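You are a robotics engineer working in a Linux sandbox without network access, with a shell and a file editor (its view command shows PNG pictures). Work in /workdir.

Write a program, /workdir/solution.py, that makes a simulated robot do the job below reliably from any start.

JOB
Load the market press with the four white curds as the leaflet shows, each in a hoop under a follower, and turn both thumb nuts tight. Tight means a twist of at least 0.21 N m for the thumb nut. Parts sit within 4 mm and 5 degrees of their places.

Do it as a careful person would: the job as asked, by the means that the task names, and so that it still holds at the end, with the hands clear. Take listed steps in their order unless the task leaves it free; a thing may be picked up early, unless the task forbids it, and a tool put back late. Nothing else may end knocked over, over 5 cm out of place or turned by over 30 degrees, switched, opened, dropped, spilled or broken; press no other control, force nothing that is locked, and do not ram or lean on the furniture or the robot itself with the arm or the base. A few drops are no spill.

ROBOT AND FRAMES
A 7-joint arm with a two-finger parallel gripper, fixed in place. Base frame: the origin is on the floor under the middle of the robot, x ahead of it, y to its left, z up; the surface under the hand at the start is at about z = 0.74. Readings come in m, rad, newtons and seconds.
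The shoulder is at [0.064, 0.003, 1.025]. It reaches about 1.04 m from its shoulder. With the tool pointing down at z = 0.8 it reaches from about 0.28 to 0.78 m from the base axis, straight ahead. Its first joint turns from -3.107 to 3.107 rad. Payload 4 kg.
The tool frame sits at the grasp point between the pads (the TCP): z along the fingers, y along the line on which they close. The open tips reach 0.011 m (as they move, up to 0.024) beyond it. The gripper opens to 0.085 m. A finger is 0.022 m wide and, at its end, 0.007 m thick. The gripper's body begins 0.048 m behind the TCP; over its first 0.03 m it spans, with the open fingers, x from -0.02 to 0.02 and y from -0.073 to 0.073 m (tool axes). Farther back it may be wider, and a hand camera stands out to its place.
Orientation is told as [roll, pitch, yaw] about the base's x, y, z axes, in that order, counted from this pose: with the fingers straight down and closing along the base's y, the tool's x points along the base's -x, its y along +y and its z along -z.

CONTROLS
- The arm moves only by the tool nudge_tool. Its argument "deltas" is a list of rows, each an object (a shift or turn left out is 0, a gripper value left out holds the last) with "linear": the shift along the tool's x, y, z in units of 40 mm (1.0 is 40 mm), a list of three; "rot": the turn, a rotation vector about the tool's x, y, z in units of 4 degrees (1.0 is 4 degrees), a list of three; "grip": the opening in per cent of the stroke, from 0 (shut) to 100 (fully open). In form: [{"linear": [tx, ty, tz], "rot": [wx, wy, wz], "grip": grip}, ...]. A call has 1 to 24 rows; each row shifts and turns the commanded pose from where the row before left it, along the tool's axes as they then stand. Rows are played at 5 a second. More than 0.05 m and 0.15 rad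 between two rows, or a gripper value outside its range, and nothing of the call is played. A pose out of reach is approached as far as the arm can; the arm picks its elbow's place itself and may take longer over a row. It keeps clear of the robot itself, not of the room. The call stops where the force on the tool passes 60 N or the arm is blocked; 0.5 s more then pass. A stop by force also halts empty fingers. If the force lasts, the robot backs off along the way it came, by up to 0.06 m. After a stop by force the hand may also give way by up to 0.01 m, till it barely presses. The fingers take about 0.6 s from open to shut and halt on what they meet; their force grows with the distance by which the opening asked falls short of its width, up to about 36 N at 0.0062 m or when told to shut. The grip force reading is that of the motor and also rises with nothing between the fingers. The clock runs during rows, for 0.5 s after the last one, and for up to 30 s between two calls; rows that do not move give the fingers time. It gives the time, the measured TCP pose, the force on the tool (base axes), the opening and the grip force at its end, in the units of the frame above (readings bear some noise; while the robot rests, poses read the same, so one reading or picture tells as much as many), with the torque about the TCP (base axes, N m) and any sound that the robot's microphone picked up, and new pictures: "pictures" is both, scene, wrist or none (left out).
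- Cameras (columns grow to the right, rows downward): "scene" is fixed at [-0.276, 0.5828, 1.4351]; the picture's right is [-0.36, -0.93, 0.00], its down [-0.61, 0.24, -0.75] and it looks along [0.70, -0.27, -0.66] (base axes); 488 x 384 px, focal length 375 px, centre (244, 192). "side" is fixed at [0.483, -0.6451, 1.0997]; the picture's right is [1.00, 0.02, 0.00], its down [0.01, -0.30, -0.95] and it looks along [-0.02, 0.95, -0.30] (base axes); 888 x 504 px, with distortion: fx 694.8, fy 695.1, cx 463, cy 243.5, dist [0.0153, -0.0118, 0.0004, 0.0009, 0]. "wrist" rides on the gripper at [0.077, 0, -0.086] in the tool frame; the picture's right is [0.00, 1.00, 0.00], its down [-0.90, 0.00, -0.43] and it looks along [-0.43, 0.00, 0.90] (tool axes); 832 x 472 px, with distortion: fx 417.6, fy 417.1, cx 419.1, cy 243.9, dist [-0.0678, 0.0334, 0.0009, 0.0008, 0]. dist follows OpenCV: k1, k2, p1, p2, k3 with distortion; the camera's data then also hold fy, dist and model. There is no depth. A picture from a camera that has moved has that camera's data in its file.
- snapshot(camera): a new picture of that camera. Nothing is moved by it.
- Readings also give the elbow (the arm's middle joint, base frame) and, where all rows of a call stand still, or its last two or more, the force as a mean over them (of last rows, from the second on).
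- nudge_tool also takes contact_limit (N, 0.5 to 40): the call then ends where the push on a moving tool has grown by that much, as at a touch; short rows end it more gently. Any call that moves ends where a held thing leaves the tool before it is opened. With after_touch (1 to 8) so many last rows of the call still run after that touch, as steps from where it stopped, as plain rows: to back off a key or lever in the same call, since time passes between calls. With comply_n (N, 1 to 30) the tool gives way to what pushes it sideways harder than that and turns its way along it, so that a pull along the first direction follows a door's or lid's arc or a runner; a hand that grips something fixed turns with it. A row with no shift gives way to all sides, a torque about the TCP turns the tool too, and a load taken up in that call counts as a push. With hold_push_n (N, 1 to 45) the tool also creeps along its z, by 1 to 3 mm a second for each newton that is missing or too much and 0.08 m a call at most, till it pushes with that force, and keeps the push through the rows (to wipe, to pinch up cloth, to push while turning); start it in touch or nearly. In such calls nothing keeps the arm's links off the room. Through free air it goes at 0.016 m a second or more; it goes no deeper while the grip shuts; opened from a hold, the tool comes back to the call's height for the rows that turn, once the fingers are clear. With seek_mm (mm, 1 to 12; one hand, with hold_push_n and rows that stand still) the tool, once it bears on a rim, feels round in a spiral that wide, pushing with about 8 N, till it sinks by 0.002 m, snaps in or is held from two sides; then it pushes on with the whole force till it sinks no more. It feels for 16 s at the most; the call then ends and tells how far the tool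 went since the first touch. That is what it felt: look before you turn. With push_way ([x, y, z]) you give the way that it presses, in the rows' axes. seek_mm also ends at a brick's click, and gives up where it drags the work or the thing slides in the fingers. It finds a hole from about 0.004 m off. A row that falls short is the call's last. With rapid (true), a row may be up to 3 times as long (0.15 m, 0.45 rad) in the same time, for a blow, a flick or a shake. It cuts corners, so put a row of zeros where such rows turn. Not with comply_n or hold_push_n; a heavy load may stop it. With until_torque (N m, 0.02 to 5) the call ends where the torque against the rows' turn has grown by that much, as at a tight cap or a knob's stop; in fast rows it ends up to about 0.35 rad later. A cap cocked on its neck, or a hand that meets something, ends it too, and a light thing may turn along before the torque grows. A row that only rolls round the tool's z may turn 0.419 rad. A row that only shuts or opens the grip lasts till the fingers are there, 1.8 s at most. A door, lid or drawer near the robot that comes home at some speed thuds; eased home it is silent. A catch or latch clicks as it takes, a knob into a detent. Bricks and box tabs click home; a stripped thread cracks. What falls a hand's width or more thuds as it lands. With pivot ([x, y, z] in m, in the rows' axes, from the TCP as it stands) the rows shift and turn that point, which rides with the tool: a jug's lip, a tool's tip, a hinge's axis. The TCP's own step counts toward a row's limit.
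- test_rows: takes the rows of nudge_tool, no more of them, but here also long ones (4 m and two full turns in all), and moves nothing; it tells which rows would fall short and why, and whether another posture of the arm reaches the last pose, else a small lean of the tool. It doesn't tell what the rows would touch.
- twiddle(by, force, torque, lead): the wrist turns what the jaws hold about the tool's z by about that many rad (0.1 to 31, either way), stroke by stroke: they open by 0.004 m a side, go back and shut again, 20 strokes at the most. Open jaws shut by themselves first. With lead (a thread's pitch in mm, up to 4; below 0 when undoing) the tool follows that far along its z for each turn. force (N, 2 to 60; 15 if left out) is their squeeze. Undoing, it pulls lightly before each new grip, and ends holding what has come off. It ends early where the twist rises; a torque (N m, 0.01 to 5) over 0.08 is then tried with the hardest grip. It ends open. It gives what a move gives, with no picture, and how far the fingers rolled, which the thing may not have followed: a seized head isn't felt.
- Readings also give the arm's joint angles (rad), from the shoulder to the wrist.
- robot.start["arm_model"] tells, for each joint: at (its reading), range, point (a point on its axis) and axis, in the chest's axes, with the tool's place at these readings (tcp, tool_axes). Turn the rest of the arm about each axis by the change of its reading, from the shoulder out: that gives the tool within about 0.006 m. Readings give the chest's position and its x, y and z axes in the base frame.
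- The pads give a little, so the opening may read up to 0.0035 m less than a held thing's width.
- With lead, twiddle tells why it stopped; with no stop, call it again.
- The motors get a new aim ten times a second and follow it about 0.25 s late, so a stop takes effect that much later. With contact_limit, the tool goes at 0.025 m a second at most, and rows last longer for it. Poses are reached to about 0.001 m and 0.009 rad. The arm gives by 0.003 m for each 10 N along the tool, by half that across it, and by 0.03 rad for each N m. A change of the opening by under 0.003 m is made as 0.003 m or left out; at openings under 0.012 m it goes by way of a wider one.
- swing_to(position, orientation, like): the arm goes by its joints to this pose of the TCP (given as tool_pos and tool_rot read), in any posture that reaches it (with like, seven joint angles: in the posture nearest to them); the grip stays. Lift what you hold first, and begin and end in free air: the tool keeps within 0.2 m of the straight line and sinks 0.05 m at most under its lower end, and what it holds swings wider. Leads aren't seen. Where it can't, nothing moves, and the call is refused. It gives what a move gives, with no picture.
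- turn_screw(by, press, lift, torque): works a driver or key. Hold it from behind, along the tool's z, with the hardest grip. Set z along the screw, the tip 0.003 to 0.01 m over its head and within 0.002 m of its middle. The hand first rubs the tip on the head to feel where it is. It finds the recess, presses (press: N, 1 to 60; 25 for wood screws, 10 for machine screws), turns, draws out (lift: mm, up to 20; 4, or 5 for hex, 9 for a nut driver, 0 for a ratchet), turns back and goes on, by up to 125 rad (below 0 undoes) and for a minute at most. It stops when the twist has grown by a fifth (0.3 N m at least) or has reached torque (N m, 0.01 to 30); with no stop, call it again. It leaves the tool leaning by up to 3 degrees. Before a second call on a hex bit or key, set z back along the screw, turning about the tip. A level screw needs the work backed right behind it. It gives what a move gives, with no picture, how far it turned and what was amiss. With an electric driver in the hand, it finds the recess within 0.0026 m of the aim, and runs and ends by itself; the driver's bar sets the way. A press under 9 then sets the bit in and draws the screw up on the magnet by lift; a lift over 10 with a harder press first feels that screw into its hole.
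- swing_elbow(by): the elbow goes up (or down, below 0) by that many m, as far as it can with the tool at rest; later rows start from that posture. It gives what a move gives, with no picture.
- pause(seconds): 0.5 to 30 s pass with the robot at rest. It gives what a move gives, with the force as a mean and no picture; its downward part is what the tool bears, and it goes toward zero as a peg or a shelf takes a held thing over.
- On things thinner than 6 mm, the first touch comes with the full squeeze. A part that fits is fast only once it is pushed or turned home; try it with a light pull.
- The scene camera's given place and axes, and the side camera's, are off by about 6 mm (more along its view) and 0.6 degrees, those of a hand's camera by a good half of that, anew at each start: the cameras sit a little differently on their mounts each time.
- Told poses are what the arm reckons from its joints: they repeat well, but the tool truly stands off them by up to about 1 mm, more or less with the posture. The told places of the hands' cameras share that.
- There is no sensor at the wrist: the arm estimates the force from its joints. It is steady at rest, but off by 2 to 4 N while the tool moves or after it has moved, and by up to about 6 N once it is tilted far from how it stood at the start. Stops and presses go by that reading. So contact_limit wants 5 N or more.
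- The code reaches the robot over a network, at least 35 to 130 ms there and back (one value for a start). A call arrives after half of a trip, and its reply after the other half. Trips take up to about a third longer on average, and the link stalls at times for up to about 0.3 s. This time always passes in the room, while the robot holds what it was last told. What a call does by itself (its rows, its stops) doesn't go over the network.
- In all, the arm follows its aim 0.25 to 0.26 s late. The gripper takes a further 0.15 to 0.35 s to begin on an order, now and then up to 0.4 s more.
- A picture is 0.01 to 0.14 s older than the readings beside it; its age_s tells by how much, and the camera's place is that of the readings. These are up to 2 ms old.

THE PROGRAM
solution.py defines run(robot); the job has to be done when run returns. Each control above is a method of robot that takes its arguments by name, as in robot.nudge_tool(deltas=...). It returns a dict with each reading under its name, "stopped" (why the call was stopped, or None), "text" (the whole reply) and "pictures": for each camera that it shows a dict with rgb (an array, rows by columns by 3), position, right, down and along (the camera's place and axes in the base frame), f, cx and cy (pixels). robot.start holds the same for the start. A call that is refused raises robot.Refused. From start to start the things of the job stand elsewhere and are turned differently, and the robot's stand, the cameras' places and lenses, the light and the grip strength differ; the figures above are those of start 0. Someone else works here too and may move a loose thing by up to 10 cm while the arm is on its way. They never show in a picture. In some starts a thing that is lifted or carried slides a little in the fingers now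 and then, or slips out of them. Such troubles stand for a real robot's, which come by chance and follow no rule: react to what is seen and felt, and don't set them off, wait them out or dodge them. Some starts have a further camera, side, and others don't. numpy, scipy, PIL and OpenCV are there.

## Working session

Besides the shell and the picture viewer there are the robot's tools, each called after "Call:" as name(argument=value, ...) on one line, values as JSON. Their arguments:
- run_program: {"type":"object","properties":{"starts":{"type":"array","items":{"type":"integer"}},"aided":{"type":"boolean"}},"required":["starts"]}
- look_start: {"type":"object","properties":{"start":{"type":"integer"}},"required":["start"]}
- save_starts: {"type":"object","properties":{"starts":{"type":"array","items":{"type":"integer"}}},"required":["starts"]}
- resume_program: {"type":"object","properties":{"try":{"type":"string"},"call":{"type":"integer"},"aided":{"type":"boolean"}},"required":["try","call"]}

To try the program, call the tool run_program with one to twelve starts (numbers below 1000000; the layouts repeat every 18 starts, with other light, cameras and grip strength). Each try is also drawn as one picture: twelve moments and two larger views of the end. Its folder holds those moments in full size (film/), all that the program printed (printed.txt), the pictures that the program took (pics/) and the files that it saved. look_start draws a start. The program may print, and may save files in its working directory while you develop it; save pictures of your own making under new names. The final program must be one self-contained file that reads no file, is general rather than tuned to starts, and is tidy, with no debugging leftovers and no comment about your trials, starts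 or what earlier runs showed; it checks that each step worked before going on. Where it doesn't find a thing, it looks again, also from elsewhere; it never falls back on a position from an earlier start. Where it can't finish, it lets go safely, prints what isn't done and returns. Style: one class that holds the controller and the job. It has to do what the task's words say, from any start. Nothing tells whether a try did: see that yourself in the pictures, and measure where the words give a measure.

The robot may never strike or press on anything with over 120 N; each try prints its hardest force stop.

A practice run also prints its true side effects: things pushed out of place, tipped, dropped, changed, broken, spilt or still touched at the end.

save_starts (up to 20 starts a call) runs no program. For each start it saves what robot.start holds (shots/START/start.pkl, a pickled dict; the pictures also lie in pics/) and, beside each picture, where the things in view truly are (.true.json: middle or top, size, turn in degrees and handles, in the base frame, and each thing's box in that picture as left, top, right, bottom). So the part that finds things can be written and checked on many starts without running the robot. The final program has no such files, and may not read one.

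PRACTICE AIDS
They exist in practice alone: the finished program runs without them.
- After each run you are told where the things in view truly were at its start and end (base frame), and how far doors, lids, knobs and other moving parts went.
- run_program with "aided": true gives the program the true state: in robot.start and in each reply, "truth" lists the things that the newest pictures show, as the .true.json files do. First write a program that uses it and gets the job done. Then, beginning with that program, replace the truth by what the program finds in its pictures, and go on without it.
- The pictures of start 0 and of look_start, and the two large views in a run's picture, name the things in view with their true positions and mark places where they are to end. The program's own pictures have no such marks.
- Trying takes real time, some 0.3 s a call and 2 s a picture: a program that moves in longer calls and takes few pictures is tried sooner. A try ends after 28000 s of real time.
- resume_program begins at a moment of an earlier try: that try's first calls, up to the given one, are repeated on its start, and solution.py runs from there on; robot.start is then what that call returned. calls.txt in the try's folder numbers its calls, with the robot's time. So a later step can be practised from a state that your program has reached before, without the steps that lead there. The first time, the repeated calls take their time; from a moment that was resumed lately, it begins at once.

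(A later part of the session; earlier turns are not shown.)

```bash
cd /workdir && wc -l src/* && ls runs | tail -30
```

```text
   20 src/00_head.py
  123 src/10_geom.py
  176 src/20_view.py
  166 src/30_shapes.py
  283 src/40_fit.py
  154 src/50_plan.py
  526 src/60_job.py
 1448 total
007_start0
008_start0
009_start0
010_start0
010_start1
010_start2
010_start3
010_start5
011_start1
011_start2
011_start6
012_start1
013_start1
013_start2
014_start1
015_start1
016_start1
017_start1
018_start16
018_start18
018_start19
018_start20
018_start21
018_start25
018_start27
018_start3
018_start4
018_start5
018_start7
018_start8
```

```bash
cd /workdir && cat src/60_job*
```

```text
# ---------------------------------------------------------------- the job

class MarketPress:
    """Moves the arm, keeps track of the things on the table, and builds the press step by step.

    A step that goes wrong raises RuntimeError; the hand then gets clear and the step is tried anew.
    """

    def __init__(self, robot):
        self.robot, self.arm = robot, measure_arm(robot.start)
        self.camera = Record(correction=(np.zeros(3), np.eye(3)), table=np.ones(3), margin=41)
        self.steps, self.built, self.loose = leaflet_steps(), [], []
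        self.stand = self.leaflet = self.held = None
        self.taken = False
        self.note(robot.start)
        self.aim = self.pose

    # ------------------------------------------------------------ moving and looking

    def note(self, reply):
        self.reply, self.gap = reply, reply["finger_gap"]
        self.pose = np.array(reply["tool_pos"]), Rotation.from_euler("xyz", reply["tool_rot"]).as_matrix() @ TOOL_DOWN

    def follow(self, poses, **options):
        """Goes through the poses and tells whether the last one was reached."""
        for first in range(0, len(poses), 24):
            rows = []
            for pose in poses[first:first + 24]:
                shift, turn = compose(invert(self.aim), pose)
                rows.append({"linear": (shift / 0.04).tolist(), "rot": (np.degrees(spin_of(turn)) / 4).tolist()})
                self.aim = pose
            self.note(self.robot.nudge_tool(deltas=rows, **options))
            astray = (np.linalg.norm(self.pose[0] - self.aim[0]) > 0.008
                      or np.linalg.norm(spin_of(self.pose[1] @ self.aim[1].T)) > 0.05)
            if self.reply["stopped"] or astray:
                self.say("halt", self.reply["stopped"], self.change(self.pose, self.aim), self.reply["ft_force"], self.gap)  #D
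                self.aim = self.pose
                if self.held and "left the tool" in (self.reply["stopped"] or ""):
                    raise RuntimeError(f"the {self.held.shape.name} slipped in the fingers")
                return False
        return True

    def move(self, poses):
        if not self.follow(poses):
            raise RuntimeError(f"the arm did not get through ({self.reply['stopped'] or 'out of reach'})")

    def feel(self, goal, step=0.005, limit=8):
        """Goes straight to the goal, slowly, and stops at a touch; tells whether the way was free."""
        return self.follow(straight(self.aim, goal, step), contact_limit=limit)

    def grip(self, *openings):
        rows = [{"grip": float(np.clip(100 * opening / STROKE, 0, 100))} for opening in openings]
        self.note(self.robot.nudge_tool(deltas=rows + [{}, {}]))
        self.say("grip", round(openings[-1], 4), self.gap, self.reply["grasp_force"])  #D

    def swing(self, goal):
        """Goes to the goal by the joints, which also brings the elbow up."""
        self.note(self.robot.swing_to(position=goal[0].tolist(), like=posture(self.arm, goal).tolist(),
                                      orientation=Rotation.from_matrix(goal[1] @ TOOL_DOWN).as_euler("xyz").tolist()))
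        self.aim = self.pose

    def travel(self, goal):
        """Goes up, over everything, and down to the goal."""
        points = skins([thing for thing in (self.stand, self.leaflet) if thing]) if self.stand else np.zeros((0, 3))
        for height in SAFE_HEIGHT + np.array([0, 0.03, 0.06, 0.1]):
            start, end = raised(self.arm, self.aim, height), raised(self.arm, goal, height)
            cruise = arc(self.arm, start, end)
            if min(self.room(tool, points) for tool in cruise) > 0.02:
                break
        self.move(straight(self.aim, start) + cruise + straight(end, goal))

    def room(self, tool, points):
        """How near the hand and what it holds come to the points."""
        room = distance(tool, hand_boxes(self.gap), points)
        if self.held:
            half = self.held.shape.half
            room = min(room, distance(compose(tool, self.held.grip), np.array([[-half, half]]), points))
        return room

    def snap(self):
        self.note(self.robot.pause(seconds=0.5))
        return self.robot.snapshot(camera="wrist")["pictures"]["wrist"]

    def look(self):
        """A view from where the hand is; later moves count from the pose that it tells."""
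        view = make_view(self.snap(), self.gap, self.camera)
        self.aim = view.tool
        return view

    def gaze(self, target, side, yaw=0.0, height=SAFE_HEIGHT):
        """A pose from which the camera sees the target clear of the fingers, so far to one side of the picture."""
        heading, radius = to_polar(self.arm, (target, TOOL_DOWN))[:2]
        for lean in np.arange(0, 0.8, 0.1):
            rot = from_polar(self.arm, [heading, radius, 0, yaw, 0, lean * np.sign(0.45 - radius)])[1]
            sight, eye = rot @ (-0.33, side, 1), rot @ CAMERA_PLACE
            pose = target - eye + sight * (height + eye[2] - target[2]) / sight[2], rot
            if leeway(self.arm, pose) > 0.1:
                break
        return raised(self.arm, pose, height)

    def look_from(self, pose):
        self.travel(pose)
        return self.look()

    # ------------------------------------------------------------ finding things

    def overview_poses(self):
        headings = [-0.6, 0.05, 0.7, 1.35][::1 if to_polar(self.arm, self.aim)[0] < 0.4 else -1]
        return [from_polar(self.arm, [heading, 0.48, 1.17, 0, 0, -0.3]) for heading in headings]

    def survey(self):
        """Looks over the whole table and round the stand, and learns from it how the camera sits."""
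        self.move(straight(self.aim, shifted(self.aim, (1.1 - self.aim[0][2]) * UP)))
        poses = self.overview_poses()
        self.swing(poses[0])
        shots = []
        for pose in poses:
            self.travel(pose)
            shots.append((self.snap(), self.gap))
        self.camera.table = table_colour([make_view(*shot, self.camera) for shot in shots])
        place, yaw = self.only_hint([make_view(*shot, self.camera) for shot in shots], STAND)
        for turn in (-1.9, -0.6, 0.6, 1.9):
            self.travel(self.gaze(place + 0.08 * UP, 0, turn, 1.1))
            shots.append((self.snap(), self.gap))
        self.camera.correction = camera_correction([make_view(*shot, self.camera) for shot in shots])
        self.camera.margin = 7
        self.overview = [make_view(*shot, self.camera) for shot in shots]
        self.stand = Record(shape=STAND, pose=(place, spin(yaw * UP)))
        self.check_stand(self.overview[4:], (14, 14, 10, 8, 5, 3, 3))
        place, yaw = self.only_hint(self.overview, LEAFLET)
        self.leaflet = Record(shape=LEAFLET, pose=(place, spin(yaw * UP)))
        self.update(self.overview, self.stand.pose[0], 0.7)

    def only_hint(self, views, shape):
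        hints = colour_hints(views, shape, "white", TABLE + 0.007, np.array([0.45, 0.1]), 0.6, 1)
        if not hints:
            raise RuntimeError(f"the {shape.name} was not found")
        return np.r_[hints[0][0][:2], TABLE], hints[0][1]

    def check_stand(self, views, reaches=(8, 5, 3, 3)):
        """Measures the stand anew by its rods and its tray."""
        views = [covered(view, self.built + self.in_hand(view)) for view in views]
        pose = fit(views, STAND, self.stand.pose, (0.01, 0.01, 0.0005, 0.0005, 0.0005, 0.1), reaches)
        score = support(views, STAND, pose)
        self.say("stand", self.change(pose, self.stand.pose), round(score, 2))  #D
        if score < 0.3:
            raise RuntimeError("the stand is not where it was")
        self.stand.pose = pose

    def in_hand(self, view):
        return [Record(shape=self.held.shape, pose=compose(view.tool, self.held.grip))] if self.held else []

    def update(self, views, middle, radius):
        """Replaces what is known of the loose parts within radius of middle by what the views show."""
        found = [thing for thing in scan(views, middle, radius)
                 if not any(overlap(part, thing) for part in self.built)]
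        for thing in found:
            thing.failures = sum(other.failures for other in self.loose if apart(other.pose, thing.pose)[0] < 0.01)
        self.loose = found + [thing for thing in self.loose if np.linalg.norm((thing.pose[0] - middle)[:2]) > radius - 0.01
                              and not any(overlap(other, thing) for other in found)]
        self.show(found)  #D

    def obstacles(self, besides=None):
        return skins([thing for thing in self.loose + self.built + [self.stand, self.leaflet] if thing is not besides])

    def look_round(self):
        """Looks over the whole table anew."""
        self.update([self.look_from(pose) for pose in self.overview_poses()], self.stand.pose[0], 0.7)

    def look_at(self, target):
        """Two views of the target from above."""
        poses = sorted((self.gaze(target, side) for side in (-0.33, 0.33)),
                       key=lambda pose: np.linalg.norm(pose[0] - self.aim[0]))
        self.travel(poses[0])
        if abs(self.reply["joint angles"][2]) > 0.25:
            self.swing(poses[0])
        return [self.look(), self.look_from(poses[1])]

    def find(self, step):
        """The loose part that is easiest to use for this step as it lies now, and two views that show it."""
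        def effort(thing):
            grasp = self.grasp_for(step, thing, self.overview)
            return (grasp.cost if grasp else 20) + 60 * max(0.7 - thing.score, 0) + 2 * thing.failures

        for _ in range(5):
            known = [thing for thing in self.loose if thing.shape is step.shape]
            if not known:
                self.look_round()
                continue
            guess = (min(known, key=effort) if known[1:] else known[0]).pose[0]
            views = self.look_at(guess)
            self.update(views, guess, 0.15)
            for thing in self.loose:
                if thing.shape is step.shape and np.linalg.norm(thing.pose[0] - guess) < 0.03:
                    return thing, views
        raise RuntimeError(f"no {step.shape.name} was found")

    # ------------------------------------------------------------ picking up

    def seat(self, step):
        """Where the step's part belongs, going by the part or the rods that guide it."""
        pose = compose(self.stand.pose, (step.place, np.eye(3)))
        if step.guide is None:
            return pose
        guide, aside = self.built[step.guide].pose, step.place - self.steps[step.guide].place
        along = guide[1][:, 0] * np.sign(guide[1][:, 0] @ pose[1][:, 0])
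        return np.r_[(guide[0] + aside[0] * along)[:2], pose[0][2]], pose[1]

    def release_for(self, step, hold, besides=None):
        return plan_release(self.arm, step.shape, hold, self.seat(step), TABLE + step.mouth, self.obstacles(besides))

    def grasp_for(self, step, thing, views):
        """The best grasp, counting what it costs to put the part in place with it, or else to take it anew."""
        costs = {}

        def onward(hold):
            if id(hold) not in costs:
                release = self.release_for(step, hold, thing)
                costs[id(hold)] = release.cost if release else 4.0
            return costs[id(hold)]

        return plan_grasp(self.arm, thing, self.obstacles(thing), floor_map(views, thing.pose[0]), onward)

    def approach(self, step, thing, views):
        """Brings the open hand close to the thing and looks at it from there; gives the grasp."""
        shape, far = thing.shape, views
        for number in range(3):
            grasp = self.grasp_for(step, thing, far)
            if grasp is None:
                raise RuntimeError(f"the hand does not get at the {shape.name}")
            self.say("grasp", shape.name, round(grasp.cost, 2), round(grasp.room, 4), grasp.opening, to_polar(self.arm, grasp.tool), grasp.hold[0], spin_of(TOOL_DOWN @ grasp.hold[1]))  #D
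            self.travel(grasp.start)
            self.grip(grasp.opening)
            views = [self.look()] + views
            seen = identify(views, shape, thing.pose[0], np.arctan2(*thing.pose[1][1::-1, 0]), thing.pose)
            pose, planned = twin(shape, seen.pose, thing.pose[1]), thing.pose
            self.say("close", self.change(pose, thing.pose), round(seen.score, 2), round(support(views[:1], shape, pose), 2))  #D
            if support(views[:1], shape, pose) < 0.45 or apart(pose, planned)[0] > 0.012:
                raise RuntimeError(f"the {shape.name} is not where it was")
            thing.pose = pose
            if apart(pose, planned)[1] < 0.07:
                grasp.tool, grasp.start = (compose(pose, compose(invert(planned), tool)) for tool in (grasp.tool, grasp.start))
                return grasp
        raise RuntimeError(f"the {shape.name} could not be made out")

    def pick(self, step):
        """Finds the step's part, takes it and lifts it."""
        shape = step.shape
        thing, views = self.find(step)
        thing.failures += 1
        grasp = self.approach(step, thing, views)
        self.move(straight(self.aim, grasp.start))
        if not self.feel(grasp.tool):
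            raise RuntimeError(f"the hand met something on its way to the {shape.name}")
        planned = compose(grasp.tool, invert(grasp.hold))
        view = self.look()
        pose = fit([view], shape, planned, (0.003, 0.003, 0.001, 0.02, 0.02, 0.02), (20, 12, 8, 5, 3, 3))
        self.say("between", self.change(pose, planned), round(support([view], shape, pose), 2))  #D
        if support([view], shape, pose) < 0.4 or apart(pose, planned)[0] > 0.004:
            raise RuntimeError(f"the {shape.name} is not between the fingers")
        self.shut_on(shape)
        if not self.gripping(shape):
            self.grip(grasp.opening)
            raise RuntimeError(f"the fingers did not shut on the {shape.name}")
        view = self.look()
        slack = (0.003, 0.003, 0.00005 if shape.is_round else 0.001, 0.03, 0.03, 0.03)
        pose = fit([view], as_held(shape, self.gap), (np.r_[pose[0][:2], planned[0][2]], pose[1]), slack, (12, 8, 5, 3, 3))
        self.say("shut", self.change(compose(invert(view.tool), pose), invert(grasp.hold)), round(support([view], as_held(shape, self.gap), pose), 2))  #D
        self.loose = [other for other in self.loose if other is not thing]
        self.held, self.taken = Record(shape=shape, grip=compose(invert(view.tool), pose)), True
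        self.move(straight(self.aim, shifted(self.aim, 0.05 * UP), 0.01))
        self.check_grip(self.look())

    def shut_on(self, shape):
        """Shuts the fingers on a part; on a curd in small steps, so that they do not overshoot."""
        goal = 2 * shape.half[1] - shape.squeeze
        if shape is not CURD:
            return self.grip(goal)
        for openings in ((goal + 0.006, goal + 0.003, goal), (goal - 0.003,)):
            self.grip(*openings)
            self.note(self.robot.pause(seconds=1.5))
            self.say("settled", self.gap, self.reply["grasp_force"])  #D
            if self.reply["grasp_force"] > 0.7:
                return

    def gripping(self, shape):
        """Whether the opening is that of fingers which hold such a part."""
        return -(0.009 if shape is CURD else min(0.6 * shape.squeeze, 0.0045)) < self.gap - 2 * shape.half[1] < 0.003

    def check_grip(self, view, jolted=True):
        """Measures how the part sits in the hand."""
        shape = self.held.shape
        grip, score = track(covered(view, self.built), as_held(shape, self.gap), self.held.grip, jolted)
        self.say("in hand", self.change(grip, self.held.grip), round(score, 2), grip[0] * 1000, self.gap, self.reply["grasp_force"])  #D
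        if not self.gripping(shape) or shape is CURD and score < (0.35 if self.reply["grasp_force"] > 0.5 else 0.5):
            self.held = None
            raise RuntimeError(f"the {shape.name} slipped out of the fingers")
        self.held.grip = grip

    # ------------------------------------------------------------ putting in place

    def check_guide(self, step, views):
        """Measures anew what the step's part has to find."""
        if step.guide is None:
            return self.check_stand(views)
        guide = self.built[step.guide]
        others = [thing for thing in self.built + [self.stand] if thing is not guide]
        views = [covered(view, others + self.in_hand(view)) for view in views]
        pose = fit(views, guide.shape, guide.pose, (0.005, 0.005, 0.0005, 0.005, 0.005, 0.05), (8, 5, 3, 3))
        score = support(views, guide.shape, pose)
        self.say("guide", self.change(pose, guide.pose), round(score, 2))  #D
        if score < 0.35:
            raise RuntimeError(f"the {guide.shape.name} in the press is not where it was")
        guide.pose = pose

    def line_up(self, step, release):
        """Brings the part just over its seat; gives the tool's pose for letting go."""
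        shape = step.shape
        self.say("release", round(release.cost, 2), round(release.room, 4), round(release.drop, 4), to_polar(self.arm, release.tool))  #D
        over = shifted(release.tool, (SAFE_HEIGHT - release.tool[0][2]) * UP)
        if step.guide is None:
            ahead = 0.0 if shape is NUT else 0.04
            spots = [compose(over, (np.array([ahead, side, -0.02]), np.eye(3))) for side in (-0.12, 0.12)]
        else:
            spots = [over]
        views = [self.look_from(raised(self.arm, spot, SAFE_HEIGHT)) for spot in spots]
        for rise in (0.02, 0.008, 0.008, 0.008, 0.008):
            self.check_grip(views[-1])
            self.check_guide(step, views)
            tool = self.tool_for(step, release)
            bottom = self.seat(step)[0][2] + release.drop - shape.half[2] - HUB * (shape is NUT)
            hover = shifted(tool, (TABLE + step.mouth + rise - bottom) * UP)
            self.say("error", self.change(hover, self.aim))  #D
            if apart(hover, self.aim)[0] < 0.002 and apart(hover, self.aim)[1] < 0.03:
                self.move(straight(self.aim, hover))
                return tool
            over = raised(self.arm, hover, self.aim[0][2])
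            self.move(straight(self.aim, over) + straight(over, hover, 0.03))
            views.append(self.look())
        raise RuntimeError(f"the {shape.name} could not be lined up")

    def tool_for(self, step, release):
        """The tool pose, next to the planned one, that has the part as it is now held upright over its seat."""
        seat = twin(step.shape, self.seat(step), release.tool[1] @ self.held.grip[1])
        return compose(shifted(seat, release.drop * UP), invert(self.held.grip))

    def let_go(self):
        """Opens the fingers a little and draws the hand up."""
        width, self.held = 2 * self.held.shape.half[1], None
        self.grip(width + 0.012)
        self.rise()

    def rise(self):
        """Draws the open hand up from round a part."""
        clear = shifted(self.aim, 0.02 * UP)
        self.move(straight(self.aim, clear, 0.01) + straight(clear, raised(self.arm, clear, clear[0][2] + 0.02), 0.01))

    def put(self, step):
        """Lowers the held part onto its seat and lets go of it."""
        shape = step.shape
        release = self.release_for(step, invert(self.held.grip))
        if release is None:
            self.set_aside()
            raise RuntimeError(f"the {shape.name} had to be set down for a new hold")
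        tool = self.line_up(step, release)
        free = self.feel(tool)
        self.say("lowered", free, self.change(self.pose, tool), self.reply["ft_force"])  #D
        view = self.look()
        self.check_grip(view, jolted=False)
        above = (compose(view.tool, self.held.grip)[0] - self.seat(step)[0])[2] - release.drop
        self.say("above", round(above * 1000, 1))  #D
        if above > 0.0035:
            raise RuntimeError(f"the {shape.name} caught on its way down")
        self.let_go()
        if not self.accept(step, [self.look(), self.look_from(raised(self.arm, self.aim, SAFE_HEIGHT))]):
            raise RuntimeError(f"the {shape.name} does not sit in its place")

    def accept(self, step, views):
        """Counts the step as done if the views show its part in its place."""
        seat, inside = self.seat(step), step.shape is CURD
        model = CURD_TOP if inside else step.shape
        others = [thing for thing in self.built + [self.stand] if not (inside and thing is self.built[step.guide])]
        views = [covered(view, others) for view in views]
        pose = fit(views, model, seat, (0.005, 0.005, 0.003, 0.1, 0.1, 0.05), (8, 5, 3, 3))
        score, (shift, turn) = support(views, model, pose), apart(twin(model, pose, seat[1]), seat)
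        self.say("placed", self.change(pose, seat), round(score, 2))  #D
        if score < (0.62 if inside else 0.48) or shift > 0.004 or turn > 0.085:
            return False
        self.built.append(Record(shape=step.shape, pose=(np.r_[pose[0][:2], seat[0][2]], seat[1])))
        self.taken = False
        return True

    def set_aside(self):
        """Stands the held part upright on a free spot of the table."""
        shape, points = self.held.shape, self.obstacles()
        for seat in free_spots(self.overview, shape, points, self.aim[0]):
            release = plan_release(self.arm, shape, invert(self.held.grip), seat, None, points)
            if release and release.cost < 0.5:
                self.travel(shifted(release.tool, 0.04 * UP))
                self.feel(release.tool)
                self.let_go()
                self.loose.append(Record(shape=shape, pose=seat, score=1.0, failures=0))
                self.taken = False
                return
        raise RuntimeError(f"there is no room to set the {shape.name} down")

    # ------------------------------------------------------------ the thumb nuts

    def round_nut(self, nut, yaw):
        """The tool's pose on the nut's axis, with the fingertips beside its head."""
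        polar = to_polar(self.arm, (nut.pose[0] + NUT_HOLD * UP, TOOL_DOWN))
        return from_polar(self.arm, [*polar[:3], yaw, 0, 0])

    def centre_on(self, nut):
        """Measures the nut from two sides and brings the open hand round it."""
        tool = self.round_nut(nut, -0.9)
        if apart(self.aim, tool)[0] < 0.01:
            self.move(arc(self.arm, self.aim, tool))
        else:
            self.travel(shifted(tool, 0.022 * UP))
            self.grip(2 * NUT.half[1] + 0.014)
            if not self.feel(tool):
                raise RuntimeError("the hand met something on its way to the thumb nut")
        views = [self.look()]
        self.move(arc(self.arm, self.aim, self.round_nut(nut, 0.9)))
        views.append(self.look())
        pose = fit(views, NUT, nut.pose, (0.003, 0.003, 0.005, 0.003, 0.003, 0.01), (20, 12, 8, 5, 3, 3))
        self.say("nut", pose[0] * 1000, self.change(pose, nut.pose), round(support(views, NUT, pose), 2))  #D
        if support(views, NUT, pose) < 0.4:
            raise RuntimeError("the thumb nut is not on its rod")
        nut.pose = pose
        tool = self.round_nut(nut, 0.9)
        for _ in range(3):
            self.say("centre", self.change(self.aim, tool))  #D
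            if apart(self.aim, tool)[0] < 0.0007:
                break
            self.move(straight(self.aim, tool))
            self.look()

    def start_thread(self):
        """Presses the nut between the fingers onto its thread and gives it the first turn."""
        self.shut_on(NUT)
        if self.gripping(NUT):
            self.follow(straight(self.aim, (self.aim[0], self.aim[1] @ spin(2.4 * UP))), hold_push_n=5)
        self.grip(2 * NUT.half[1] + 0.014)

    def turn_nut(self, nut, angle):
        """Turns the nut between the fingers on by this angle at most; tells whether it is tight."""
        self.note(self.robot.twiddle(by=angle, lead=1000 * PITCH, torque=TIGHT))
        self.say("twiddle", round(angle, 2), self.change(self.pose, self.aim), repr(self.reply["fingers rolled"]), self.reply["strokes"], self.reply["stopped"], self.reply["ft_force"], self.reply["ft_torque"], self.reply.get("heard"))  #D
        self.aim = self.pose
        return "torque asked" in (self.reply["stopped"] or "")

    def run_down(self, nut):
        """Turns a nut down its thread until it is about to bear on the bar."""
        bar = next(part for part in self.built if part.shape is BAR)
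        lowest = bar.pose[0][2] + BAR.half[2] + HUB + NUT.half[2]
        highest = TABLE + self.steps[-1].place[2]
        for _ in range(8):
            self.centre_on(nut)
            left = nut.pose[0][2] - lowest
            if nut.pose[0][2] > highest - 0.0015:
                self.start_thread()
            if left < 0.0007 or self.turn_nut(nut, 2 * np.pi * min(left / PITCH, 3)):
                return self.rise()
        raise RuntimeError("the thumb nut does not go down its thread")

    def tighten(self):
        """Runs both nuts down, then tightens them in turns so that the bar stays level."""
        nuts, tight = self.built[:-3:-1], 0
        for nut in nuts:
            self.run_down(nut)
        for nut in nuts * 12:
            self.centre_on(nut)
            tight = tight + 1 if self.turn_nut(nut, 2.5) else 0
            self.rise()
            if tight == 4:
                return
        raise RuntimeError("the thumb nuts did not get tight")

    # ------------------------------------------------------------ the whole job

    def get_clear(self):
        """Takes the hand up from where a step broke off, with the part if it still has it."""
        if self.held:
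            self.check_grip(self.look())
        elif self.aim[0][2] < SAFE_HEIGHT - 0.03:
            self.move(straight(self.aim, shifted(self.aim, -0.05 * self.aim[1][:, 2]), 0.015))
        self.move(straight(self.aim, raised(self.arm, self.aim, SAFE_HEIGHT), 0.02))

    def build(self, step):
        """Gets one part into its place, whatever happens on the way."""
        for attempt in range(8):
            try:
                if attempt:
                    self.get_clear()
                if self.taken and not self.held:
                    if self.accept(step, self.look_at(self.seat(step)[0])):
                        return
                    self.look_round()
                    self.taken = False
                if not self.held:
                    self.pick(step)
                return self.put(step)
            except RuntimeError as mishap:
                print(f"Trying again: {mishap}.")
                self.say("MISHAP", mishap)  #D
        raise RuntimeError(f"the {step.shape.name} could not be put in its place")

    def run(self):
        self.survey()
        self.resume()

    def resume(self):
        for step in self.steps[len(self.built):]:
            self.mark()  #D
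            self.build(step)
        self.mark()  #D
        self.tighten()
        self.mark()  #D


def run(robot):
    MarketPress(robot).run()
```

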